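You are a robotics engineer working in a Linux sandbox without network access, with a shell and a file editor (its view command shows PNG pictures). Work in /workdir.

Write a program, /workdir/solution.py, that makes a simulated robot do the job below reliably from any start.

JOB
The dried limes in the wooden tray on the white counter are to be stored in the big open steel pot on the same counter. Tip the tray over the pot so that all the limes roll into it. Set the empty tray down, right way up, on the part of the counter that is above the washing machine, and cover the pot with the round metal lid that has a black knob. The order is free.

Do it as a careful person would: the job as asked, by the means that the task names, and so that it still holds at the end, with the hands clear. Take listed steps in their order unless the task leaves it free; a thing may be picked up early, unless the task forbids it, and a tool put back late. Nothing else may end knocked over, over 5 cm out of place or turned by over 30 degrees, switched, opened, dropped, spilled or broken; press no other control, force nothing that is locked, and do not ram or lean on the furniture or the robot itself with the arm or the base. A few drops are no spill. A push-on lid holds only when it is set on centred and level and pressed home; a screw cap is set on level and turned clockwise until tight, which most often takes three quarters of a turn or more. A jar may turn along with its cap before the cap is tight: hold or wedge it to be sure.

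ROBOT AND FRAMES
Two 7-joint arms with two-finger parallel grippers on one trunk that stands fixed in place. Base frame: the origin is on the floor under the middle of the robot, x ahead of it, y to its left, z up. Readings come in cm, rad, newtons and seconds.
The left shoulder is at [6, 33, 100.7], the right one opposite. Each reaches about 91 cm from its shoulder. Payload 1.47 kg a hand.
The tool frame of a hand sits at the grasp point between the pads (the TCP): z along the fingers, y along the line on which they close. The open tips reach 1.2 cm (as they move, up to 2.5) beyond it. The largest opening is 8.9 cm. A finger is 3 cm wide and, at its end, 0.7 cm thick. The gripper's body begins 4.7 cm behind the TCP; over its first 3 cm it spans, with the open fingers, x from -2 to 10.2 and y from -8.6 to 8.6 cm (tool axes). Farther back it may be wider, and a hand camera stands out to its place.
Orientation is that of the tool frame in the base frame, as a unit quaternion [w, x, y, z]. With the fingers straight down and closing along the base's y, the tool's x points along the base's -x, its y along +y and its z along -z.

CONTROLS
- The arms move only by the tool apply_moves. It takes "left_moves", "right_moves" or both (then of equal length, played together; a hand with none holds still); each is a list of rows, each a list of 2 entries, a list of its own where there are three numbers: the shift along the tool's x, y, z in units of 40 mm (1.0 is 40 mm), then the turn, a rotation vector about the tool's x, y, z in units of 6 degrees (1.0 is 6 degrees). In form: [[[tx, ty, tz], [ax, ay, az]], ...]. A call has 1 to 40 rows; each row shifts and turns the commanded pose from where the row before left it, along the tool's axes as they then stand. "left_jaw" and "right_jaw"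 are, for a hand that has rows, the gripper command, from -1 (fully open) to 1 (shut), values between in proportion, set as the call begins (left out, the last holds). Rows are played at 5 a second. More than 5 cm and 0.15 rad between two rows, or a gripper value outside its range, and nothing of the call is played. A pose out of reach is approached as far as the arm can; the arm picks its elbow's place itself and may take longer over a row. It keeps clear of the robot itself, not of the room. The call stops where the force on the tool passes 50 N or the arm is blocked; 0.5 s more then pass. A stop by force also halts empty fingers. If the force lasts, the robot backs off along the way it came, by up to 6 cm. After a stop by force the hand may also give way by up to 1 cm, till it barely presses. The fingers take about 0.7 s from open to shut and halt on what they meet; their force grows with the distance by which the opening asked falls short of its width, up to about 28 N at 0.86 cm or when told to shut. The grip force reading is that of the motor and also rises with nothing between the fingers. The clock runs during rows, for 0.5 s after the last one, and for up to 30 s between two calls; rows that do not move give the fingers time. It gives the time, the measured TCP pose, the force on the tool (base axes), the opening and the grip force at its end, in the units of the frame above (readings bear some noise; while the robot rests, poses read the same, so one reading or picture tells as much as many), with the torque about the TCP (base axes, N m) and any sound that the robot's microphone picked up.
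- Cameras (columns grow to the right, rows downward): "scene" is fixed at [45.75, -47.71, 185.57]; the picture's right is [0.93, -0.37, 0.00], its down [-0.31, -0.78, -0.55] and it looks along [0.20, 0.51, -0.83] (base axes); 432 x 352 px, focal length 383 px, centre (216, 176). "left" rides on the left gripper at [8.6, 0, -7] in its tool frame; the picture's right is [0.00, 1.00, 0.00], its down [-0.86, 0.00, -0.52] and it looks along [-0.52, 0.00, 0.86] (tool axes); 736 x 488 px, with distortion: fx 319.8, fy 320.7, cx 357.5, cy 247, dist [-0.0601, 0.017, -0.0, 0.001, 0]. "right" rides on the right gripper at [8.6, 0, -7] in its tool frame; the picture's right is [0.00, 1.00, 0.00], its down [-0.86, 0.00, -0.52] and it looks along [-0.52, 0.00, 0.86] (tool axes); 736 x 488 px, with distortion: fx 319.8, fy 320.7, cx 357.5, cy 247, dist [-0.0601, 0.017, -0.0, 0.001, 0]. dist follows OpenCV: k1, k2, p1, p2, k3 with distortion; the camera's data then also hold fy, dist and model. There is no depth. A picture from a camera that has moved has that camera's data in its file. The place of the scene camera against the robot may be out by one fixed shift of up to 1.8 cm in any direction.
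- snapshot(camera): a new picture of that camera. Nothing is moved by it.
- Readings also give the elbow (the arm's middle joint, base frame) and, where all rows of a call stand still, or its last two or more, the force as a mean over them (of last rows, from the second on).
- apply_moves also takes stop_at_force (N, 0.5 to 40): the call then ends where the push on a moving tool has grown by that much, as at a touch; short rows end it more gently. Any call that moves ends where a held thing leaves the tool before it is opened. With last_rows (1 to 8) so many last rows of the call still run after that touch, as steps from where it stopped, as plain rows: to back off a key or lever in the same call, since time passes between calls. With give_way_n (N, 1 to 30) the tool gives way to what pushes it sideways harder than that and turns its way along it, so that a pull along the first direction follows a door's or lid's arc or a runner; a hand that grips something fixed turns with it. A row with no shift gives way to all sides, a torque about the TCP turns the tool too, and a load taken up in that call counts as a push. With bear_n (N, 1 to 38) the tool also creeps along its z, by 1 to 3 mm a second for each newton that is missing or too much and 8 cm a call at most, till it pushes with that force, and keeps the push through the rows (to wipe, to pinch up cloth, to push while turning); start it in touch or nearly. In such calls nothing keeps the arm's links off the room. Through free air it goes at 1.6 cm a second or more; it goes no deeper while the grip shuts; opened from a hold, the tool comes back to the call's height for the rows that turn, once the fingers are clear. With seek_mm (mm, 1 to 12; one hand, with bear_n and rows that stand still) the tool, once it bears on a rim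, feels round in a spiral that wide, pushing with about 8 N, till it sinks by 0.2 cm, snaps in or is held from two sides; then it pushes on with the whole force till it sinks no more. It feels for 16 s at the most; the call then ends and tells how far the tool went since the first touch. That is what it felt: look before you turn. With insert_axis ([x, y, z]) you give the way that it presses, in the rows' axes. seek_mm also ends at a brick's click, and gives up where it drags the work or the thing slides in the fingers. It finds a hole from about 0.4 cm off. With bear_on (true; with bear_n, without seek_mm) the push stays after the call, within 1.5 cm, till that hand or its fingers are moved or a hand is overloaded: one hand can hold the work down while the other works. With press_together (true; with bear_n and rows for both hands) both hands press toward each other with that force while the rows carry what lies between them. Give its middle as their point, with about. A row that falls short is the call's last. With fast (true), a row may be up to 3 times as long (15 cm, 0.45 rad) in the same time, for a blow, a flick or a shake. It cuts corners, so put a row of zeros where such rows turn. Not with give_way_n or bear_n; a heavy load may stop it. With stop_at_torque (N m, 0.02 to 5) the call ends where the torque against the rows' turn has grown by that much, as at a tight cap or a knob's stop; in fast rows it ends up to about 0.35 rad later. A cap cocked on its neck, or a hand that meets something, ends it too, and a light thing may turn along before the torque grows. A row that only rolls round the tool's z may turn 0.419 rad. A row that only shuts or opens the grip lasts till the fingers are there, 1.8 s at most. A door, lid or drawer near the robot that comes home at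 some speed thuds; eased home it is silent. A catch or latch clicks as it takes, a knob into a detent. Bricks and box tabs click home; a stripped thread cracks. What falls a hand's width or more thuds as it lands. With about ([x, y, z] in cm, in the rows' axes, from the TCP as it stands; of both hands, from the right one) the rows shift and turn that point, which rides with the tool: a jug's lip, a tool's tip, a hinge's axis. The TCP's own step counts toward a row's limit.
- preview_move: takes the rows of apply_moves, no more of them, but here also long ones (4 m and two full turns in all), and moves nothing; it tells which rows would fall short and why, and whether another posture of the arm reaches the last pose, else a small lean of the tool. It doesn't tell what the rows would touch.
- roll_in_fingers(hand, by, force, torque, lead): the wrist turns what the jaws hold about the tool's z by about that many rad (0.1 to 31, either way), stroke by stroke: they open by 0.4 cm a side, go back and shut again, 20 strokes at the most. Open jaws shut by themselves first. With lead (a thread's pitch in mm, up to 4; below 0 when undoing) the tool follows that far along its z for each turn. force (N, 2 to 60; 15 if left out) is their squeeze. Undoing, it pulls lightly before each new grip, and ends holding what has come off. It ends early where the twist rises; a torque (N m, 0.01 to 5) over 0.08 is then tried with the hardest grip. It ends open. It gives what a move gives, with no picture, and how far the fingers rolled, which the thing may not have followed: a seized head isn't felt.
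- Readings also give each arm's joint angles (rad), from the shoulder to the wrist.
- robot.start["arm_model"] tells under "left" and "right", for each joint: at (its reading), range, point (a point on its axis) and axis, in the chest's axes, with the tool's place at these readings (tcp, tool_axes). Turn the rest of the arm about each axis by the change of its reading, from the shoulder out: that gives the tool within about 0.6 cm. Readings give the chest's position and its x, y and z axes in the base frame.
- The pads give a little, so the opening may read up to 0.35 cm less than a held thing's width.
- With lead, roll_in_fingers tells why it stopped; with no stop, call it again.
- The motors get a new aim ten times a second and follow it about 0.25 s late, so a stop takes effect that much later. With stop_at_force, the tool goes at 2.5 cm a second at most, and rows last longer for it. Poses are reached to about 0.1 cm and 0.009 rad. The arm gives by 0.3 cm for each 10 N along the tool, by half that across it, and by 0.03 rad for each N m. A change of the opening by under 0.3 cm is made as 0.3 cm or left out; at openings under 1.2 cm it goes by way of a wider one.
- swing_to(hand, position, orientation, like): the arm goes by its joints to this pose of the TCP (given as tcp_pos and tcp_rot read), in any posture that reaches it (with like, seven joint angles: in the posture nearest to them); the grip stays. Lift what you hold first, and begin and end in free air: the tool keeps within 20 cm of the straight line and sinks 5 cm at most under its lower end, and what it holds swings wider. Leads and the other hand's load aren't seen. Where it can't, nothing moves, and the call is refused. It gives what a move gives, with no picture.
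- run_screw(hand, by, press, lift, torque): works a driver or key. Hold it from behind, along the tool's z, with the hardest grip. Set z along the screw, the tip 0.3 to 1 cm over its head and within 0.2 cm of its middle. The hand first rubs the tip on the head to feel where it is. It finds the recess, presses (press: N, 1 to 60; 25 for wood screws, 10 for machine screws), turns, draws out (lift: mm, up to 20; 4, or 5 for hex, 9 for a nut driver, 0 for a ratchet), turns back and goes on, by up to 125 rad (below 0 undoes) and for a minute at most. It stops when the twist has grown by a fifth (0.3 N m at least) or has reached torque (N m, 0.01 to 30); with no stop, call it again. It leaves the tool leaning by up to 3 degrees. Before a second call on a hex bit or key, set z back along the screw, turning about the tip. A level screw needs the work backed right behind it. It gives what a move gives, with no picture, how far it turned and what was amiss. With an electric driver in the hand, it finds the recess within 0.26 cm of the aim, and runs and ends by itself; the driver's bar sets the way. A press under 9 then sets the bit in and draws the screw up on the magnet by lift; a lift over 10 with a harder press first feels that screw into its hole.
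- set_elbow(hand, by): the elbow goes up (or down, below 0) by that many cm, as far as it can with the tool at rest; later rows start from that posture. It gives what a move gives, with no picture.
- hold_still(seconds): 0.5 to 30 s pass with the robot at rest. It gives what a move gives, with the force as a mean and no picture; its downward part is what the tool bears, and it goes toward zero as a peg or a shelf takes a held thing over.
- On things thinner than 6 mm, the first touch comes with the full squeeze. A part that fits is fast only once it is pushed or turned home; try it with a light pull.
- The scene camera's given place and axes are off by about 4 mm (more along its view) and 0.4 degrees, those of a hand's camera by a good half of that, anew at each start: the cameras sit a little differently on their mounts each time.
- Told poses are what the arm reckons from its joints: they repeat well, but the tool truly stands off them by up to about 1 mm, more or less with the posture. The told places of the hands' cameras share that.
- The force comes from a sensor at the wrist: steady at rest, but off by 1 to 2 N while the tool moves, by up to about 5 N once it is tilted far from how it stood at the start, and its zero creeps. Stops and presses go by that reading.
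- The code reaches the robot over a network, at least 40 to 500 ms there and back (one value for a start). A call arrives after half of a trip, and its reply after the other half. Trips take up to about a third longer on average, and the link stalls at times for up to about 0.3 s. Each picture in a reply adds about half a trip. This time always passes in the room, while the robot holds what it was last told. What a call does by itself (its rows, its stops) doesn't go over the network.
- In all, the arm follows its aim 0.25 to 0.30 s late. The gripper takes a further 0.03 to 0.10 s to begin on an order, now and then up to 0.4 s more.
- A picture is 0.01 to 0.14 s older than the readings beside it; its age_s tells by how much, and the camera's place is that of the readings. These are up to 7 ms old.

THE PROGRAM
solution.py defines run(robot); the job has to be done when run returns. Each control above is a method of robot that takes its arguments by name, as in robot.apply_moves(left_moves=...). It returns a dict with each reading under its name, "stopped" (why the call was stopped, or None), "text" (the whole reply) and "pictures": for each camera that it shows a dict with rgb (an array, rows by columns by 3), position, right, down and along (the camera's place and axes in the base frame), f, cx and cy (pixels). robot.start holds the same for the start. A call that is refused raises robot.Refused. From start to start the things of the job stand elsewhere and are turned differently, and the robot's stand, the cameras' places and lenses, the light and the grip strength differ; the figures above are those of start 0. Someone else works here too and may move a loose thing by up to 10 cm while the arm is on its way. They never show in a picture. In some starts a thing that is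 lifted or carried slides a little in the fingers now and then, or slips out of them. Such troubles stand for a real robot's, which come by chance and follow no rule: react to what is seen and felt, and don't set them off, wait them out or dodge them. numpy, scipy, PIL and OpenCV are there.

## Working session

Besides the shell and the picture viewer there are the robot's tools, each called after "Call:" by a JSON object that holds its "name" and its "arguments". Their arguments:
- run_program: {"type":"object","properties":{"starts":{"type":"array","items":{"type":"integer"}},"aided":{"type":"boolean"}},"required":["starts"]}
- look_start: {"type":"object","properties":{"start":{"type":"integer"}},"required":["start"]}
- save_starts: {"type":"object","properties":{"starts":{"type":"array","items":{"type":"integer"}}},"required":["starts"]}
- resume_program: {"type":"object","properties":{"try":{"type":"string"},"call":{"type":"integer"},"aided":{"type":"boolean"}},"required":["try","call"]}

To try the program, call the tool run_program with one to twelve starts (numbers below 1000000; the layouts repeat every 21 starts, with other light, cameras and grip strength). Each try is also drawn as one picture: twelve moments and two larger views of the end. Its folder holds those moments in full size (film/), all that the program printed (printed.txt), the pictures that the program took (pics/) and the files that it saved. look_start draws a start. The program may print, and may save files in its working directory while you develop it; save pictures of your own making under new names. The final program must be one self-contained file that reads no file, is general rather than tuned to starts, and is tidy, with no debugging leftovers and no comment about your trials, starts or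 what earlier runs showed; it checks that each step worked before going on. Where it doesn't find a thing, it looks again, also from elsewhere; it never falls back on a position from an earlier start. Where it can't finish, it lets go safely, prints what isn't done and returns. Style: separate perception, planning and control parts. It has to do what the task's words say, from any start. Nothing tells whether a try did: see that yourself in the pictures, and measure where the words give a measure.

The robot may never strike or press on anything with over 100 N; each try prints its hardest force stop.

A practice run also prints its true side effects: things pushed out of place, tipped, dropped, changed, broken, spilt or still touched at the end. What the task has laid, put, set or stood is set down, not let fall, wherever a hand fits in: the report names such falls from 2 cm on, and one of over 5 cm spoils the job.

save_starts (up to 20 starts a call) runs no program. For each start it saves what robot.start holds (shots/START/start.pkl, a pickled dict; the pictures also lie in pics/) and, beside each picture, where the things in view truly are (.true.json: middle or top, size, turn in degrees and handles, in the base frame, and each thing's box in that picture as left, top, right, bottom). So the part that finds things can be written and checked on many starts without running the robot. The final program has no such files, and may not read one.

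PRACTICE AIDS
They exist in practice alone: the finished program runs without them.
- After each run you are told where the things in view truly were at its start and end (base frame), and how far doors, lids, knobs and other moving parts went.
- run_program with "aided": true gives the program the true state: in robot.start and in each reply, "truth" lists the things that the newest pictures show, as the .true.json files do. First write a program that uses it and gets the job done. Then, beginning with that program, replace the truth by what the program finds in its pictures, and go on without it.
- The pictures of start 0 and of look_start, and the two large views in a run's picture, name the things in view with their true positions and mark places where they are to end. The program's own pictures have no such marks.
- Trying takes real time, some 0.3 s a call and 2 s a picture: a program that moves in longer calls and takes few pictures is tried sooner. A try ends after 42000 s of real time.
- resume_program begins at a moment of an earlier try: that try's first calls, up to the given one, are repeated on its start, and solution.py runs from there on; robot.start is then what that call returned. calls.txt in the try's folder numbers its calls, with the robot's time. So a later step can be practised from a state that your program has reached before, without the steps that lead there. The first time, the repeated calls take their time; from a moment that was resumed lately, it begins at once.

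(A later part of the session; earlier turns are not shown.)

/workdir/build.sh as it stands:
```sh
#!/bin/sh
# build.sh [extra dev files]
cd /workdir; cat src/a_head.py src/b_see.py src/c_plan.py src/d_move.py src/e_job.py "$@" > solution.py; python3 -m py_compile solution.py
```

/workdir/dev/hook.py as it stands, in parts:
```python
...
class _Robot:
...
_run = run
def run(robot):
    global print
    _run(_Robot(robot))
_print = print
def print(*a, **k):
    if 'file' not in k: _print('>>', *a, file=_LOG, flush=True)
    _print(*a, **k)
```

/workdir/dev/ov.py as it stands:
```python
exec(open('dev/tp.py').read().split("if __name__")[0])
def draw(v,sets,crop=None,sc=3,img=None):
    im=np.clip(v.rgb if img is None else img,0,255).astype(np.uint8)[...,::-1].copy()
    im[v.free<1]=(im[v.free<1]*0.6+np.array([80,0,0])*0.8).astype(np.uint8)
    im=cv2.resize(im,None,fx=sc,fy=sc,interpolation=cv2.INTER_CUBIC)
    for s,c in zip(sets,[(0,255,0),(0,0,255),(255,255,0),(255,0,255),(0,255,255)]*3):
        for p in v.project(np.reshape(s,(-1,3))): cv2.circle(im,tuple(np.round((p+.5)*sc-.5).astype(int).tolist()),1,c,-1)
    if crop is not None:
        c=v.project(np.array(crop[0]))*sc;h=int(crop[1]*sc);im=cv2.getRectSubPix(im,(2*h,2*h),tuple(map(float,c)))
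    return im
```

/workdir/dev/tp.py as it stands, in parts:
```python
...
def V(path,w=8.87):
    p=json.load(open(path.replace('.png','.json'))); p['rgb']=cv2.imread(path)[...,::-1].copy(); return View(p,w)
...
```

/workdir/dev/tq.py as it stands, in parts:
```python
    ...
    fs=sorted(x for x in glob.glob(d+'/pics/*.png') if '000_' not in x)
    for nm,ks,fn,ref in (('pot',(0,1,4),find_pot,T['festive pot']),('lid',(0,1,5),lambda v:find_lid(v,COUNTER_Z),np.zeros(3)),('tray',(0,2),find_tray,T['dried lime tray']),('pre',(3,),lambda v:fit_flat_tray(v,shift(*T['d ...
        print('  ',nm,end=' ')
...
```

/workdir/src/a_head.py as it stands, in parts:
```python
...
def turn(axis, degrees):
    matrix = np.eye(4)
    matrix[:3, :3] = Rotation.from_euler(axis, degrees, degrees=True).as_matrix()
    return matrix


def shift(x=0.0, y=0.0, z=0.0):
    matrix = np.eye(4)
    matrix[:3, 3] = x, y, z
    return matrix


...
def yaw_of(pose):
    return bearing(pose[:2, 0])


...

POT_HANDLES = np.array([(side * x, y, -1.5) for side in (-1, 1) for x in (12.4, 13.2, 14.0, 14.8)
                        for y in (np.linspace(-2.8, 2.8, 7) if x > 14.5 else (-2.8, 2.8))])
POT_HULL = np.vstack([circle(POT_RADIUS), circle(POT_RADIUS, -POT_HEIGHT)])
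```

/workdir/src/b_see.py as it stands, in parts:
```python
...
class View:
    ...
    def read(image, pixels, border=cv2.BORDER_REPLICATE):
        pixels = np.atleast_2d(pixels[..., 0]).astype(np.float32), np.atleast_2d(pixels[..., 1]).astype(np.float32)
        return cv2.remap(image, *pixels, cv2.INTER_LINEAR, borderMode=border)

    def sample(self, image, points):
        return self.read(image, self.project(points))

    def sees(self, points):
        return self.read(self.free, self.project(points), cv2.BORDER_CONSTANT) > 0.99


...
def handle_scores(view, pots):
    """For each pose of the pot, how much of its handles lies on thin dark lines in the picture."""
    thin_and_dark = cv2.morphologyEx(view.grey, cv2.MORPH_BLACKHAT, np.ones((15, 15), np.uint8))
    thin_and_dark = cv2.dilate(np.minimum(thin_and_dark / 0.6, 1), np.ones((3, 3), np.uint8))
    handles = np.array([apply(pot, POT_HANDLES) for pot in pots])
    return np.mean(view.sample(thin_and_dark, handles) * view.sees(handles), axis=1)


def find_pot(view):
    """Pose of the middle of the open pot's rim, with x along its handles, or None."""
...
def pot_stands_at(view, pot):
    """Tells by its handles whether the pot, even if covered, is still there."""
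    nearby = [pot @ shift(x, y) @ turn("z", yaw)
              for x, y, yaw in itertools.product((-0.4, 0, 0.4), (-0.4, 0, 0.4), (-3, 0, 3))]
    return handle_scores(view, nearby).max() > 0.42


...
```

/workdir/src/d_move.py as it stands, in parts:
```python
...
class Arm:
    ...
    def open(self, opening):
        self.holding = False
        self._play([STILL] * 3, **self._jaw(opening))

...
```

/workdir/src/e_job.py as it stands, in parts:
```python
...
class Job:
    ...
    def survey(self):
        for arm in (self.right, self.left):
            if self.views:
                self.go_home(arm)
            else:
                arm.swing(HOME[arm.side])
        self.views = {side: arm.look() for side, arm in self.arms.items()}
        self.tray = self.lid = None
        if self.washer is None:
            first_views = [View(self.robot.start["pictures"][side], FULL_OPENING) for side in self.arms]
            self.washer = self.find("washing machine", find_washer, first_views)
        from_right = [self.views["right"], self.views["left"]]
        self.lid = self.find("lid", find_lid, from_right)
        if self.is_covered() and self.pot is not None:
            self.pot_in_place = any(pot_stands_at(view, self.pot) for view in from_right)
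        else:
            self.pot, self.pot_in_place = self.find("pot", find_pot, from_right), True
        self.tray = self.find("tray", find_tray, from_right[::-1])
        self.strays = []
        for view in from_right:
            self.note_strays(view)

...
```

View /workdir/v/a.png

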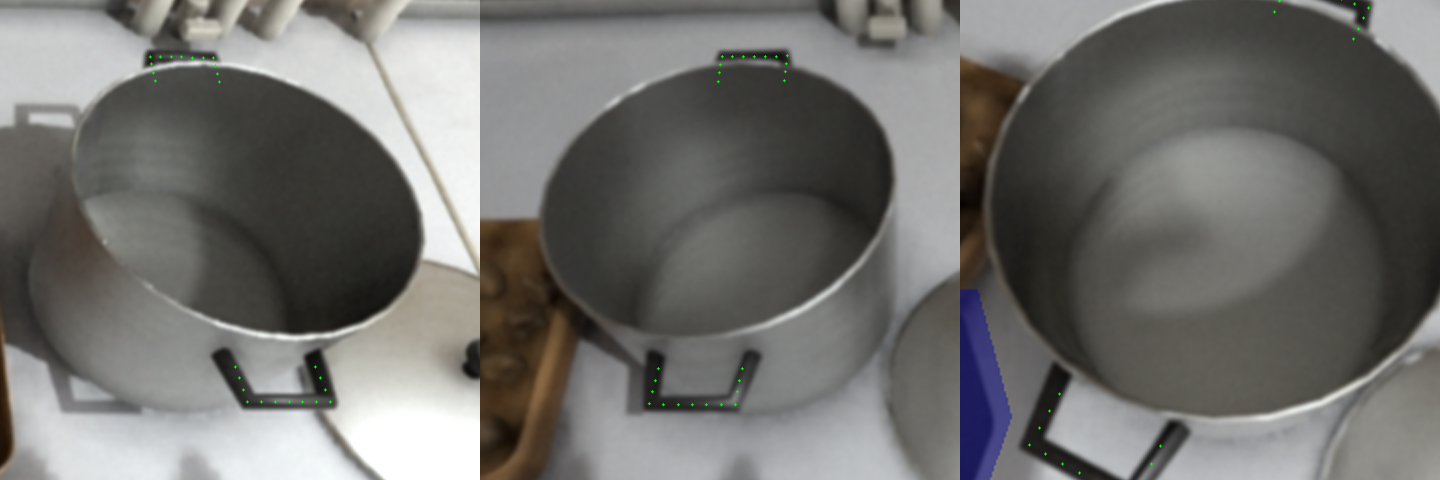

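```bash
cd /workdir; python3 - <<'E'
s=open('src/a_head.py').read()
s=s.replace("""(side * x, y, -1.5) for side in (-1, 1) for x in (12.4, 13.2, 14.0, 14.8)
                        for y in (np.linspace(-2.8, 2.8, 7) if x > 14.5 else (-2.8, 2.8))""","""(side * x, y, -2.1) for side in (-1, 1) for x in (12.2, 13.0, 13.8, 14.65)
                        for y in (np.linspace(-2.6, 2.6, 7) if x > 14 else (-2.7, 2.7))""")
open('src/a_head.py','w').write(s)
s=open('src/b_see.py').read()
s=s.replace("how much of its handles lies on","how much of the better seen of its two handles lies on")
s=s.replace("    return np.mean(view.sample(thin_and_dark, handles) * view.sees(handles), axis=1)","    return (view.sample(thin_and_dark, handles) * view.sees(handles)).reshape(len(pots), 2, -1).mean(axis=2).max(axis=1)")
s=s.replace("nearby).max() > 0.42","nearby).max() > 0.75")
open('src/b_see.py','w').write(s)
E
cat > /tmp/s.py <<'E'
exec(open('dev/ov.py').read())
def sc(v,pot): return round(float(handle_scores(v,[pot @ shift(x, y) @ turn("z", yaw) for x, y, yaw in itertools.product((-0.4, 0, 0.4), (-0.4, 0, 0.4), (-3, 0, 3))]).max()),2)
O=((0,0),(2,0),(-2,0),(0,2),(0,-2),(-3,3))
for d in sorted(glob.glob('runs/012_*')):
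    fs=sorted(x for x in glob.glob(d+'/pics/*.png') if '000_' not in x)
    pot=find_pot(V(fs[4]))
    print(round(yaw_of(pot)),[[sc(V(f),pot@shift(x,y)) for x,y in O] for f in fs[:2]])
pot=find_pot(V('runs/013_start1/pics/050_right.png'))
print([[sc(V(f'runs/013_start1/pics/{n}.png'),pot@shift(x,y)) for x,y in O] for n in('077_left','078_right')])
E
python3 /tmp/s.py; ./build.sh dev/hook.py
```

```text
0 [[1.0, 0.73, 0.44, 0.96, 0.58, 0.17], [0.96, 0.58, 0.31, 0.57, 0.86, 0.32]]
0 [[1.0, 0.68, 0.5, 1.0, 0.58, 0.14], [0.95, 0.57, 0.29, 0.68, 0.5, 0.09]]
0 [[1.0, 0.7, 0.37, 0.55, 0.68, 0.17], [0.96, 0.63, 0.32, 0.61, 0.71, 0.28]]
0 [[1.0, 0.7, 0.45, 1.0, 0.55, 0.33], [0.94, 0.67, 0.24, 0.91, 0.46, 0.07]]
0 [[1.0, 0.75, 0.39, 0.97, 0.58, 0.19], [0.97, 0.62, 0.34, 0.6, 0.61, 0.31]]
0 [[1.0, 0.78, 0.48, 0.55, 0.88, 0.17], [0.98, 0.58, 0.64, 0.61, 0.94, 0.36]]
[[1.0, 0.58, 0.34, 0.88, 0.53, 0.11], [0.95, 0.59, 0.29, 0.54, 0.85, 0.31]]
```

Call:
{"name": "run_program", "arguments": {"starts": [0,2,3,6], "aided": true}}

```text
start 0: the program crashed; ended at 9 s after 3 calls; force stops 0; side effects: none; picture: runs/015_start0/film.png
truly, at the start (base frame, cm): dried lime tray middle [76.0, 33.0, 89.5], turned 0.0 degrees; festive pot middle [82.0, 5.0, 94.0], turned 0.0 degrees; dried lime middle [83.0, 41.8, 89.0], turned 179.0 degrees; dried lime middle [74.0, 41.3, 88.8], turned 74.0 degrees; dried lime middle [68.6, 43.0, 89.1], turned -167.0 degrees; dried lime middle [78.8, 36.8, 89.1], turned 144.0 degrees; dried lime middle [74.6, 36.4, 88.8], turned -17.0 degrees; dried lime middle [69.3, 38.9, 88.8], turned 133.0 degrees; dried lime middle [83.0, 32.5, 89.3], turned 171.0 degrees; dried lime middle [78.8, 33.3, 89.1], turned -108.0 degrees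; dried lime middle [74.0, 33.1, 89.3], turned -174.0 degrees; dried lime middle [68.7, 32.1, 88.9], turned 157.0 degrees; dried lime middle [82.7, 28.2, 89.3], turned -6.0 degrees; dried lime middle [77.1, 28.4, 88.9], turned -91.0 degrees; dried lime middle [74.6, 28.4, 88.8], turned -140.0 degrees; dried lime middle [69.2, 29.2, 88.9], turned -179.0 degrees
truly, at the end (base frame, cm): dried lime tray middle [76.0, 33.0, 89.5], turned 0.0 degrees; festive pot middle [82.0, 5.0, 94.0], turned 0.0 degrees; dried lime middle [83.0, 41.8, 89.0], turned 179.0 degrees; dried lime middle [74.0, 41.3, 88.8], turned 74.0 degrees; dried lime middle [68.6, 43.0, 89.1], turned -167.0 degrees; dried lime middle [78.8, 36.8, 89.1], turned 144.0 degrees; dried lime middle [74.6, 36.4, 88.8], turned -17.0 degrees; dried lime middle [69.3, 38.9, 88.8], turned 133.0 degrees; dried lime middle [83.0, 32.5, 89.3], turned 171.0 degrees; dried lime middle [78.8, 33.3, 89.1], turned -108.0 degrees; dried lime middle [74.0, 33.1, 89.3], turned -174.0 degrees; dried lime middle [68.7, 32.1, 88.9], turned 157.0 degrees; dried lime middle [82.7, 28.2, 89.3], turned -6.0 degrees; dried lime middle [77.1, 28.4, 88.9], turned -91.0 degrees; dried lime middle [74.6, 28.4, 88.8], turned -140.0 degrees; dried lime middle [69.2, 29.2, 88.9], turned -179.0 degrees
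Traceback (most recent call last):
  File "solution.py", line 1170, in run
    _run(_Robot(robot))
    ~~~~^^^^^^^^^^^^^^^
  File "solution.py", line 1124, in run
    job.work()
    ~~~~~~~~^^
  File "solution.py", line 795, in work
    self.survey()
    ~~~~~~~~~~~^^
  File "solution.py", line 871, in survey
    self.views = {side: arm.look() for side, arm in self.arms.items()}
                        ~~~~~~~~^^
  File "solution.py", line 762, in look
    return View(self.robot.snapshot(camera=self.side)["pictures"][self.side], self.opening)
                ~~~~~~~~~~~~~~~~~~~^^^^^^^^^^^^^^^^^^
  File "solution.py", line 1157, in g
    if name == 'snapshot': s.p = getattr(s, 'p', 0) + 1
                                 ~~~~~~~~~~~~~~~~~~~^~~
TypeError: unsupported operand type(s) for +: 'function' and 'int'

start 2: the program crashed; ended at 9 s after 3 calls; force stops 0; side effects: none; picture: runs/015_start2/film.png
truly, at the start (base frame, cm): dried lime tray middle [76.0, 33.0, 89.5], turned 0.0 degrees; festive pot middle [82.0, 5.0, 94.0], turned 0.0 degrees; dried lime middle [83.0, 41.8, 89.0], turned 179.0 degrees; dried lime middle [74.0, 41.3, 88.8], turned 74.0 degrees; dried lime middle [68.6, 43.0, 89.1], turned -167.0 degrees; dried lime middle [78.8, 36.8, 89.1], turned 144.0 degrees; dried lime middle [74.6, 36.4, 88.8], turned -17.0 degrees; dried lime middle [69.3, 38.9, 88.8], turned 133.0 degrees; dried lime middle [83.0, 32.5, 89.3], turned 171.0 degrees; dried lime middle [78.8, 33.3, 89.1], turned -108.0 degrees; dried lime middle [74.0, 33.1, 89.3], turned -174.0 degrees; dried lime middle [68.7, 32.1, 88.9], turned 157.0 degrees; dried lime middle [82.7, 28.2, 89.3], turned -6.0 degrees; dried lime middle [77.1, 28.4, 88.9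], turned -91.0 degrees; dried lime middle [74.6, 28.4, 88.8], turned -140.0 degrees; dried lime middle [69.2, 29.2, 88.9], turned -179.0 degrees
truly, at the end (base frame, cm): dried lime tray middle [76.0, 33.0, 89.5], turned 0.0 degrees; festive pot middle [82.0, 5.0, 94.0], turned 0.0 degrees; dried lime middle [83.0, 41.8, 89.0], turned 179.0 degrees; dried lime middle [74.0, 41.3, 88.8], turned 74.0 degrees; dried lime middle [68.6, 43.0, 89.1], turned -167.0 degrees; dried lime middle [78.8, 36.8, 89.1], turned 144.0 degrees; dried lime middle [74.6, 36.4, 88.8], turned -17.0 degrees; dried lime middle [69.3, 38.9, 88.8], turned 133.0 degrees; dried lime middle [83.0, 32.5, 89.3], turned 171.0 degrees; dried lime middle [78.8, 33.3, 89.1], turned -108.0 degrees; dried lime middle [74.0, 33.1, 89.3], turned -174.0 degrees; dried lime middle [68.7, 32.1, 88.9], turned 157.0 degrees; dried lime middle [82.7, 28.2, 89.3], turned -6.0 degrees; dried lime middle [77.1, 28.4, 88.9], turned -91.0 degrees; dried lime middle [74.6, 28.4, 88.8], turned -140.0 degrees; dried lime middle [69.2, 29.2, 88.9], turned -179.0 degrees
Traceback (most recent call last):
  File "solution.py", line 1170, in run
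    _run(_Robot(robot))
    ~~~~^^^^^^^^^^^^^^^
  File "solution.py", line 1124, in run
    job.work()
    ~~~~~~~~^^
  File "solution.py", line 795, in work
    self.survey()
    ~~~~~~~~~~~^^
  File "solution.py", line 871, in survey
    self.views = {side: arm.look() for side, arm in self.arms.items()}
                        ~~~~~~~~^^
  File "solution.py", line 762, in look
    return View(self.robot.snapshot(camera=self.side)["pictures"][self.side], self.opening)
                ~~~~~~~~~~~~~~~~~~~^^^^^^^^^^^^^^^^^^
  File "solution.py", line 1157, in g
    if name == 'snapshot': s.p = getattr(s, 'p', 0) + 1
                                 ~~~~~~~~~~~~~~~~~~~^~~
TypeError: unsupported operand type(s) for +: 'function' and 'int'

start 3: the program crashed; ended at 8 s after 3 calls; force stops 0; side effects: none; picture: runs/015_start3/film.png
truly, at the start (base frame, cm): dried lime tray middle [71.0, 28.0, 89.5], turned 0.0 degrees; festive pot middle [77.0, 0.0, 94.0], turned 0.0 degrees; dried lime middle [78.0, 36.8, 89.0], turned 179.0 degrees; dried lime middle [69.0, 36.3, 88.8], turned 74.0 degrees; dried lime middle [63.6, 38.0, 89.1], turned -167.0 degrees; dried lime middle [73.8, 31.8, 89.1], turned 144.0 degrees; dried lime middle [69.6, 31.4, 88.8], turned -17.0 degrees; dried lime middle [64.3, 33.9, 88.8], turned 133.0 degrees; dried lime middle [78.0, 27.5, 89.3], turned 171.0 degrees; dried lime middle [73.8, 28.3, 89.1], turned -108.0 degrees; dried lime middle [69.0, 28.1, 89.3], turned -174.0 degrees; dried lime middle [63.7, 27.1, 88.9], turned 157.0 degrees; dried lime middle [77.7, 23.2, 89.3], turned -6.0 degrees; dried lime middle [72.1, 23.4, 88.9], turned -91.0 degrees; dried lime middle [69.6, 23.4, 88.8], turned -140.0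 degrees; dried lime middle [64.2, 24.2, 88.9], turned -179.0 degrees
truly, at the end (base frame, cm): dried lime tray middle [71.0, 28.0, 89.5], turned 0.0 degrees; festive pot middle [77.0, 0.0, 94.0], turned 0.0 degrees; dried lime middle [78.0, 36.8, 89.0], turned 179.0 degrees; dried lime middle [69.0, 36.3, 88.8], turned 74.0 degrees; dried lime middle [63.6, 38.0, 89.1], turned -167.0 degrees; dried lime middle [73.8, 31.8, 89.1], turned 144.0 degrees; dried lime middle [69.6, 31.4, 88.8], turned -17.0 degrees; dried lime middle [64.3, 33.9, 88.8], turned 133.0 degrees; dried lime middle [78.0, 27.5, 89.3], turned 171.0 degrees; dried lime middle [73.8, 28.3, 89.1], turned -108.0 degrees; dried lime middle [69.0, 28.1, 89.3], turned -174.0 degrees; dried lime middle [63.7, 27.1, 88.9], turned 157.0 degrees; dried lime middle [77.7, 23.2, 89.3], turned -6.0 degrees; dried lime middle [72.1, 23.4, 88.9], turned -91.0 degrees; dried lime middle [69.6, 23.4, 88.8], turned -140.0 degrees; dried lime middle [64.2, 24.2, 88.9], turned -179.0 degrees
Traceback (most recent call last):
  File "solution.py", line 1170, in run
    _run(_Robot(robot))
    ~~~~^^^^^^^^^^^^^^^
  File "solution.py", line 1124, in run
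    job.work()
    ~~~~~~~~^^
  File "solution.py", line 795, in work
    self.survey()
    ~~~~~~~~~~~^^
  File "solution.py", line 871, in survey
    self.views = {side: arm.look() for side, arm in self.arms.items()}
                        ~~~~~~~~^^
  File "solution.py", line 762, in look
    return View(self.robot.snapshot(camera=self.side)["pictures"][self.side], self.opening)
                ~~~~~~~~~~~~~~~~~~~^^^^^^^^^^^^^^^^^^
  File "solution.py", line 1157, in g
    if name == 'snapshot': s.p = getattr(s, 'p', 0) + 1
                                 ~~~~~~~~~~~~~~~~~~~^~~
TypeError: unsupported operand type(s) for +: 'function' and 'int'

start 6: the program crashed; ended at 8 s after 3 calls; force stops 0; side effects: none; picture: runs/015_start6/film.png
truly, at the start (base frame, cm): dried lime tray middle [71.0, 38.0, 89.5], turned 0.0 degrees; festive pot middle [77.0, 10.0, 94.0], turned 0.0 degrees; dried lime middle [78.0, 46.8, 89.0], turned 179.0 degrees; dried lime middle [69.0, 46.3, 88.8], turned 74.0 degrees; dried lime middle [63.6, 48.0, 89.1], turned -167.0 degrees; dried lime middle [73.8, 41.8, 89.1], turned 144.0 degrees; dried lime middle [69.6, 41.4, 88.8], turned -17.0 degrees; dried lime middle [64.3, 43.9, 88.8], turned 133.0 degrees; dried lime middle [78.0, 37.5, 89.3], turned 171.0 degrees; dried lime middle [73.8, 38.3, 89.1], turned -108.0 degrees; dried lime middle [69.0, 38.1, 89.3], turned -174.0 degrees; dried lime middle [63.7, 37.1, 88.9], turned 157.0 degrees; dried lime middle [77.7, 33.2, 89.3], turned -6.0 degrees; dried lime middle [72.1, 33.4, 88.9], turned -91.0 degrees; dried lime middle [69.6, 33.4, 88.8], turned -140.0 degrees; dried lime middle [64.2, 34.2, 88.9], turned -179.0 degrees
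truly, at the end (base frame, cm): dried lime tray middle [71.0, 38.0, 89.5], turned 0.0 degrees; festive pot middle [77.0, 10.0, 94.0], turned 0.0 degrees; dried lime middle [78.0, 46.8, 89.0], turned 179.0 degrees; dried lime middle [69.0, 46.3, 88.8], turned 74.0 degrees; dried lime middle [63.6, 48.0, 89.1], turned -167.0 degrees; dried lime middle [73.8, 41.8, 89.1], turned 144.0 degrees; dried lime middle [69.6, 41.4, 88.8], turned -17.0 degrees; dried lime middle [64.3, 43.9, 88.8], turned 133.0 degrees; dried lime middle [78.0, 37.5, 89.3], turned 171.0 degrees; dried lime middle [73.8, 38.3, 89.1], turned -108.0 degrees; dried lime middle [69.0, 38.1, 89.3], turned -174.0 degrees; dried lime middle [63.7, 37.1, 88.9], turned 157.0 degrees; dried lime middle [77.7, 33.2, 89.3], turned -6.0 degrees; dried lime middle [72.1, 33.4, 88.9], turned -91.0 degrees; dried lime middle [69.6, 33.4, 88.8], turned -140.0 degrees; dried lime middle [64.2, 34.2, 88.9], turned -179.0 degrees
Traceback (most recent call last):
  File "solution.py", line 1170, in run
    _run(_Robot(robot))
    ~~~~^^^^^^^^^^^^^^^
  File "solution.py", line 1124, in run
    job.work()
    ~~~~~~~~^^
  File "solution.py", line 795, in work
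    self.survey()
    ~~~~~~~~~~~^^
  File "solution.py", line 871, in survey
    self.views = {side: arm.look() for side, arm in self.arms.items()}
                        ~~~~~~~~^^
  File "solution.py", line 762, in look
    return View(self.robot.snapshot(camera=self.side)["pictures"][self.side], self.opening)
                ~~~~~~~~~~~~~~~~~~~^^^^^^^^^^^^^^^^^^
  File "solution.py", line 1157, in g
    if name == 'snapshot': s.p = getattr(s, 'p', 0) + 1
                                 ~~~~~~~~~~~~~~~~~~~^~~
TypeError: unsupported operand type(s) for +: 'function' and 'int'
```

```bash
cd /workdir; python3 - <<'E'
s=open('dev/hook.py').read()
s=s.replace("s.n = 0","s.n = 0; s.p = 0").replace("s.p = getattr(s, 'p', 0) + 1","s.p += 1")
s=s.replace("    global print\n    _run(_Robot(robot))","    import traceback\n    try: _run(_Robot(robot))\n    except Exception: print('CRASH', traceback.format_exc()[-500:])")
open('dev/hook.py','w').write(s)
s=open('src/e_job.py').read()
s=s.replace("self.pot_in_place = any(","self.pot_in_place = all(")
open('src/e_job.py','w').write(s)
E
./build.sh dev/hook.py; python3 -m pyflakes solution.py 2>&1 | head -3; wc -l src/*
```

```text
python3.13: No module named pyflakes
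  128 src/a_head.py
  327 src/b_see.py
  213 src/c_plan.py
   94 src/d_move.py
  365 src/e_job.py
 1127 total
```

Call:
{"name": "run_program", "arguments": {"starts": [0], "aided": true}}

```text
start 0: the program ran to its end; ended at 178 s after 79 calls; force stops 0; side effects: none; picture: runs/016_start0/film.png
truly, at the start (base frame, cm): dried lime tray middle [76.0, 33.0, 89.5], turned 0.0 degrees; festive pot middle [82.0, 5.0, 94.0], turned 0.0 degrees; dried lime middle [83.0, 41.8, 89.0], turned 179.0 degrees; dried lime middle [74.0, 41.3, 88.8], turned 74.0 degrees; dried lime middle [68.6, 43.0, 89.1], turned -167.0 degrees; dried lime middle [78.8, 36.8, 89.1], turned 144.0 degrees; dried lime middle [74.6, 36.4, 88.8], turned -17.0 degrees; dried lime middle [69.3, 38.9, 88.8], turned 133.0 degrees; dried lime middle [83.0, 32.5, 89.3], turned 171.0 degrees; dried lime middle [78.8, 33.3, 89.1], turned -108.0 degrees; dried lime middle [74.0, 33.1, 89.3], turned -174.0 degrees; dried lime middle [68.7, 32.1, 88.9], turned 157.0 degrees; dried lime middle [82.7, 28.2, 89.3], turned -6.0 degrees; dried lime middle [77.1, 28.4, 88.9], turned -91.0 degrees; dried lime middle [74.6, 28.4, 88.8], turned -140.0 degrees; dried lime middle [69.2, 29.2, 88.9], turned -179.0 degrees
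truly, at the end (base frame, cm): dried lime tray middle [78.7, 28.2, 89.5], turned 90.0 degrees; festive pot middle [82.0, 5.0, 94.0], turned 0.0 degrees; festive pot lid middle [81.9, 4.9, 102.9], turned -167.0 degrees; washer power button middle [58.5, -18.5, 78.5], slid to -0.0 (shut 0.0, open 0.3)
truly, parts that move: washer power button slides from 0 (shut) to 3 (open) mm: -0 at the start, -0 to -0 on the way, -0 at the end
Setback: what the right hand held has slipped out
Setback: what the right hand held has slipped out
Done.
```

```bash
cd /workdir; grep -v "find_strays \[\]" runs/016_start0/log.txt | sed "s/('tray', //; s/(' pot', [^)]*)//" | cut -c1-190 | sed -n '9,200p'
```

```text
5 apply r 13 right_jaw=-1.00 t 13.3 [64.85, -28.8, 123.19] f [0.1, -0.5, 2.7] m [-0.37, 0.16, 0.04] w 8.87  
6 apply l 16 left_jaw=0.50 t 18.2 [76.01, 46.44, 99.7] f [-0.2, 0.0, 0.0] m [0.02, -0.02, 0.01] w 2.16  
7 snap left pic10 [76.0, 33.0, 89.5], 0.0, 0) 
     fit_flat_tray [76.39, 32.88, 87.5] yaw -0.1 tilt 0.0 | z87.18 [-0.11, -0.24, -0.32, 0.32] s0.97 v0.56
8 apply l 2 t 20.0 [75.94, 46.11, 95.44] f [0.0, 0.3, 0.9] m [-0.03, 0.03, -0.01] w 2.16  
9 apply l 11 stop_at_force=4.00 t 23.1 [75.9, 46.19, 90.82] f [0.0, 0.0, 0.2] m [0.0, 0.01, 0.01] w 2.16  
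10 apply l 5 left_jaw=1.00 t 25.3 [75.91, 46.18, 90.87] f [-0.07, 0.2, 0.53] m [-0.03, 0.33, 0.09] w 0.27  
11 apply l 4 t 27.1 [75.9, 46.2, 92.36] f [0.2, -0.4, -3.5] m [0.56, 0.03, 0.03] w 0.32  
12 apply l 12 t 30.5 [75.88, 46.38, 106.85] f [-0.2, -0.1, -3.9] m [0.54, -0.04, 0.02] w 0.32  
13 snap right pic17 [76.0, 33.0, 105.2], 0.0, 1) 
     find_pot [82.13, 5.31, 100.5] yaw 0.0 tilt 0.0 | z100.61 [0.33, 0.31, 0.11, 0.0] s0.99 v1.00
     held_tray [-0.11, 13.29, 3.08] yaw 0.2 tilt 155.2 | z103.08 [-1.55, -0.09, 0.24, 0.43, 0.93] s0.97 v1.00
14 apply l 34 t 38.8 [76.46, 29.44, 118.24] f [-0.3, 0.4, -4.2] m [0.37, 0.29, -0.09] w 0.32  
15 snap right pic20 [84.2, 20.8, 111.2], 24.0, 39) 
     find_pot [82.08, 5.18, 100.5] yaw 0.0 tilt 0.0 | z100.78 [-0.12, -0.62, 0.28, 0.0] s0.97 v1.00
     held_tray [-0.23, 13.29, 3.54] yaw 0.2 tilt 156.1 | z109.76 [1.09, -0.84, 0.07, -0.47, -0.17] s0.93 v1.00
16 apply l 40 t 48.2 [75.4, 14.09, 121.58] f [0.1, 0.4, -3.7] m [0.2, 0.27, -0.1] w 0.32  
17 apply l 26 t 54.3 [65.75, 7.0, 117.3] f [-0.1, 0.5, -3.0] m [0.11, 0.32, -0.19] w 0.32  
18 apply l 3 t 55.7 [65.79, 6.98, 117.25] f [-0.02, 0.29, -2.9] m [0.08, 0.3, -0.16] w 0.32  
19 apply l 32 t 63.0 [70.93, 36.57, 108.52] f [0.0, 0.0, -2.9] m [0.28, 0.28, 0.0] w 0.32  
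     tray_place [78.5, 29.5, 87.5] yaw 90.0 tilt 0.0 
20 apply l 11 t 66.1 [65.16, 29.36, 108.02] f [0.0, -0.2, -3.5] m [0.06, 0.4, -0.03] w 0.36  
21 snap right pic27 [78.5, 29.3, 104.9], 90.0, 1) 
     find_pot [82.12, 5.26, 100.5] yaw 0.0 tilt 0.0 | z100.66 [-0.08, -0.14, 0.16, 0.0] s0.99 v1.00
     held_tray [-1.18, 13.35, 5.1] yaw 0.1 tilt 156.7 | z103.18 [-1.01, -0.65, -0.25, -1.81, -1.49] s0.99 v1.00
     tray_place [78.5, 29.5, 87.5] yaw 90.0 tilt 0.0 
22 apply l 1 t 68.5 [65.15, 28.3, 109.59] f [0.0, 0.1, -3.1] m [-0.01, 0.41, -0.02] w 0.36  
23 apply l 10 t 71.4 [65.25, 28.32, 95.13] f [-0.2, 0.3, -2.9] m [-0.04, 0.39, -0.03] w 0.36  
24 apply l 11 stop_at_force=6.00 t 74.2 [65.24, 28.4, 92.28] f [-0.5, -0.3, -2.0] m [-0.04, 0.34, -0.06] w 0.32 stopped in row 10 (left hand): the force on the tool changed by as much as  
25 apply l 3 left_jaw=0.50 t 76.6 [65.16, 28.45, 92.26] f [-0.17, 0.08, -0.34] m [0.03, -0.06, -0.05] w 2.19  
26 apply l 3 t 78.1 [65.17, 28.41, 98.17] f [-0.1, 0.2, -0.2] m [-0.02, -0.01, -0.02] w 2.19  
27 apply l 5 t 80.0 [65.14, 28.37, 110.45] f [0.1, 0.1, -0.3] m [0.0, 0.02, -0.01] w 2.19  
28 apply l 17 left_jaw=-1.00 t 84.2 [65.65, 29.49, 108.86] f [-0.1, 0.1, 0.2] m [0.01, 0.0, 0.01] w 8.87  
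29 snap left pic36 [78.7, 28.2, 89.5], 90.0, 0) 
     fit_flat_tray [79.13, 28.12, 87.5] yaw 89.7 tilt 0.0 | z87.20 [0.63, -1.38, -0.3, -0.32] s1.00 v0.97
     lime_evidence 0.15768006 
30 apply r 13 right_jaw=-1.00 t 88.2 [48.89, -14.09, 120.93] f [-0.1, -0.2, -0.2] m [-0.02, 0.0, -0.01] w 8.87  
31 apply l 1 t 89.3 [65.65, 29.5, 110.48] f [-0.2, 0.1, 0.0] m [0.0, -0.03, 0.0] w 8.87  
32 apply l 7 left_jaw=-1.00 t 91.7 [48.78, 26.02, 120.93] f [-0.1, 0.4, 0.0] m [-0.03, -0.01, -0.03] w 8.87  
33 snap left pic41 [78.7, 28.2, 89.5], 90.0, 0) 
34 snap right pic43 [78.7, 28.2, 89.5], 90.0, 0) 
     find_lid [67.55, -16.55, 87.5] yaw 0.0 tilt 0.0 | z87.56 [-0.25, 0.05, 0.06, 0.0] s0.98 v1.00
     find_pot [82.44, 5.05, 100.5] yaw 0.0 tilt 0.0 | z100.45 [-0.16, 0.45, -0.05, 0.0] s0.97 v1.00
     fit_flat_tray [79.11, 28.24, 87.5] yaw 89.3 tilt 0.0 | z87.29 [0.31, 0.04, -0.21, -0.65] s0.97 v1.00
35 apply r 10 right_jaw=-1.00 t 96.5 [73.16, 0.65, 117.24] f [-0.1, 0.5, 1.1] m [-0.11, 0.12, -0.07] w 8.87  
36 snap right pic46 [78.7, 28.2, 89.5], 90.0, 0) 
     find_pot [82.17, 5.12, 100.5] yaw 0.0 tilt 0.0 | z100.38 [-0.03, 0.52, -0.12, 0.0] s1.00 v0.88
     pot_holds_limes True 
37 apply r 12 right_jaw=-1.00 t 102.4 [60.97, -18.26, 100.26] f [-0.4, 0.7, 0.8] m [-0.08, 0.06, -0.09] w 8.87  
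38 snap right pic49 [78.7, 28.2, 89.5], 90.0, 0) 
     find_lid [67.46, -16.58, 87.5] yaw 0.0 tilt 0.0 | z87.40 [-0.34, -0.38, -0.1, 0.0] s0.95 v0.72
39 apply r 3 right_jaw=-0.47 t 104.5 [66.82, -16.68, 96.06] f [-0.5, 0.7, 0.8] m [-0.08, 0.06, -0.1] w 6.48  
40 apply r 7 stop_at_force=5.00 t 106.9 [66.86, -16.73, 93.04] f [-0.2, 0.7, 0.7] m [-0.08, 0.08, -0.09] w 6.48  
41 apply r 5 right_jaw=1.00 t 109.2 [66.86, -16.73, 93.07] f [-0.38, 0.71, 0.78] m [-0.01, 0.06, -0.08] w 3.76  
42 apply r 4 t 110.8 [66.83, -16.69, 94.51] f [-0.3, 0.7, -2.2] m [-0.07, 0.07, -0.09] w 3.76  
43 apply r 12 t 112.6 [66.8, -16.83, 99.5] f [-0.3, 0.5, 0.4] m [-0.06, 0.03, -0.09] w 0.0 stopped in row 5 (right hand): the held thing left the tool; the commanded  
>> Setback: what the right hand held has slipped out
44 apply r 4 t 114.4 [66.77, -16.87, 110.5] f [-0.5, 0.8, 0.4] m [-0.08, 0.02, -0.11] w 0.0  
45 apply r 7 right_jaw=-1.00 t 116.9 [48.82, -13.93, 120.94] f [-0.3, 1.1, 0.0] m [-0.1, -0.03, -0.13] w 8.87  
46 snap left pic58 [78.7, 28.2, 89.5], 90.0, 0) 
47 snap right pic60 [78.7, 28.2, 89.5], 90.0, 0) 
     find_lid [67.53, -16.47, 87.5] yaw 0.0 tilt 0.0 | z87.57 [-0.27, -0.27, 0.07, 0.0] s0.96 v1.00
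     find_pot [82.43, 5.08, 100.5] yaw 0.0 tilt 0.0 | z100.44 [-0.17, 0.48, -0.06, 0.0] s0.98 v1.00
     fit_flat_tray [79.08, 28.23, 87.5] yaw 89.4 tilt 0.0 | z87.34 [0.28, 0.03, -0.16, -0.63] s0.95 v1.00
48 apply r 10 right_jaw=-1.00 t 121.1 [73.33, 0.48, 117.13] f [-0.4, 0.6, 1.2] m [-0.12, 0.12, -0.08] w 8.87  
49 snap right pic63 [78.7, 28.2, 89.5], 90.0, 0) 
     find_pot [82.16, 5.08, 100.5] yaw 0.0 tilt 0.0 | z100.33 [-0.04, 0.48, -0.17, 0.0] s1.00 v0.90
     pot_holds_limes True 
50 apply r 12 right_jaw=-1.00 t 125.0 [60.96, -18.33, 100.3] f [-0.4, 0.8, 0.8] m [-0.1, 0.07, -0.11] w 8.87  
51 snap right pic66 [78.7, 28.2, 89.5], 90.0, 0) 
     find_lid [67.44, -16.51, 87.5] yaw 0.0 tilt 0.0 | z87.39 [-0.36, -0.31, -0.11, 0.0] s0.97 v0.72
52 apply r 3 right_jaw=-0.47 t 127.2 [66.73, -16.63, 96.02] f [-0.3, 0.8, 0.7] m [-0.09, 0.05, -0.11] w 6.48  
53 apply r 7 stop_at_force=5.00 t 129.6 [66.79, -16.67, 93.02] f [-0.3, 0.7, 0.7] m [-0.09, 0.06, -0.1] w 6.48  
54 apply r 5 right_jaw=1.00 t 131.9 [66.74, -16.64, 93.05] f [-0.32, 0.76, 0.67] m [0.02, 0.07, 0.01] w 3.76  
55 apply r 4 t 133.6 [66.77, -16.6, 94.52] f [-0.3, 0.7, -2.2] m [-0.09, 0.08, -0.09] w 3.76  
56 apply r 12 t 135.9 [66.75, -16.68, 103.28] f [-0.6, 0.3, 0.8] m [-0.05, 0.06, -0.06] w 0.0 stopped in row 8 (right hand): the held thing left the tool; the commanded  
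>> Setback: what the right hand held has slipped out
57 apply r 3 t 137.3 [66.74, -16.66, 110.46] f [-0.3, 0.6, 0.7] m [-0.07, 0.06, -0.08] w 0.0  
58 apply r 7 right_jaw=-1.00 t 139.7 [48.71, -14.05, 120.94] f [-0.5, 0.8, 0.1] m [-0.07, -0.04, -0.11] w 8.87  
59 snap left pic75 [78.7, 28.2, 89.5], 90.0, 0) 
60 snap right pic77 [78.7, 28.2, 89.5], 90.0, 0) 
     find_lid [67.51, -16.29, 87.5] yaw 0.0 tilt 0.0 | z87.59 [-0.29, -0.09, 0.09, 0.0] s0.97 v1.00
     find_pot [82.39, 5.05, 100.5] yaw 0.0 tilt 0.0 | z100.46 [-0.21, 0.45, -0.04, 0.0] s0.96 v1.00
     fit_flat_tray [79.12, 28.24, 87.5] yaw 89.4 tilt 0.0 | z87.30 [0.12, 0.04, -0.2, -0.6] s0.95 v1.00
61 apply r 10 right_jaw=-1.00 t 143.9 [73.38, 0.35, 117.08] f [-0.3, 0.7, 1.2] m [-0.14, 0.11, -0.1] w 8.87  
62 snap right pic80 [78.7, 28.2, 89.5], 90.0, 0) 
     find_pot [82.21, 5.09, 100.5] yaw 0.0 tilt 0.0 | z100.33 [0.01, 0.49, -0.17, 0.0] s1.00 v0.91
     pot_holds_limes True 
63 apply r 12 right_jaw=-1.00 t 148.5 [60.82, -18.05, 100.35] f [-0.4, 0.7, 0.7] m [-0.09, 0.05, -0.1] w 8.87  
64 snap right pic83 [78.7, 28.2, 89.5], 90.0, 0) 
     find_lid [67.46, -16.32, 87.5] yaw 0.0 tilt 0.0 | z87.39 [-0.34, -0.12, -0.11, 0.0] s0.97 v0.73
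65 apply r 3 right_jaw=-0.47 t 150.5 [66.84, -16.59, 96.11] f [-0.5, 0.6, 0.8] m [-0.08, 0.07, -0.09] w 6.48  
66 apply r 7 stop_at_force=5.00 t 152.8 [66.85, -16.56, 93.13] f [-0.5, 0.8, 0.8] m [-0.1, 0.05, -0.12] w 6.48  
67 apply r 5 right_jaw=1.00 t 155.1 [66.85, -16.56, 93.12] f [-0.46, 0.82, 0.7] m [-0.17, 0.01, -0.18] w 3.76  
68 apply r 4 t 156.7 [66.86, -16.55, 94.58] f [-0.3, 0.8, -2.4] m [-0.09, 0.05, -0.12] w 3.76  
69 apply r 12 t 160.0 [66.79, -16.57, 109.05] f [-0.4, 0.6, -2.3] m [-0.08, 0.05, -0.1] w 3.76  
70 snap left pic90 [78.7, 28.2, 89.5], 90.0, 0) 
     find_pot [82.74, 4.58, 100.5] yaw 0.0 tilt 0.0 | z100.17 [0.54, -0.02, -0.33, 0.0] s0.98 v1.00
71 apply r 17 t 164.8 [81.67, 4.82, 109.19] f [-0.2, 0.5, -1.5] m [-0.12, 0.13, -0.05] w 3.76  
72 snap right pic93 [78.7, 28.2, 89.5], 90.0, 0) 
     held_lid [-0.75, 0.03, 6.37] yaw -0.1 tilt 122.6 | z102.84 [0.14, -0.1, -0.73, -1.56] s0.90 v0.59
73 apply r 1 t 166.4 [81.32, 4.67, 108.54] f [-0.2, 0.2, -2.0] m [-0.11, 0.13, -0.05] w 3.76  
74 apply r 14 stop_at_force=8.00 t 169.8 [81.36, 4.67, 106.12] f [-0.3, 0.6, 1.2] m [-0.13, 0.03, -0.1] w 3.76 stopped in row 13 (right hand): the force on the tool changed by as much as 
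75 apply r 3 right_jaw=-0.47 t 171.9 [81.36, 4.68, 106.09] f [-0.35, 0.54, 1.27] m [-0.11, 0.11, -0.07] w 6.56  
76 apply r 2 t 173.3 [81.39, 4.64, 110.11] f [-0.2, 0.5, 1.2] m [-0.12, 0.11, -0.08] w 6.56  
77 apply r 14 right_jaw=-1.00 t 177.1 [48.72, -13.95, 121.01] f [-0.4, 1.0, 0.1] m [-0.08, -0.03, -0.11] w 8.84  
78 snap left pic100 [78.7, 28.2, 89.5], 90.0, 0) 
79 snap right pic102 [78.7, 28.2, 89.5], 90.0, 0) 
     find_lid [82.39, 4.96, 100.5] yaw 0.0 tilt 0.0 | z100.20 [0.19, 0.76, -0.3, 0.0] s0.93 v1.00
     pot_stands_at True 
     pot_stands_at True 
     fit_flat_tray [79.08, 28.23, 87.5] yaw 89.4 tilt 0.0 | z87.34 [0.28, 0.03, -0.16, -0.65] s0.97 v1.00
>> Done.
```

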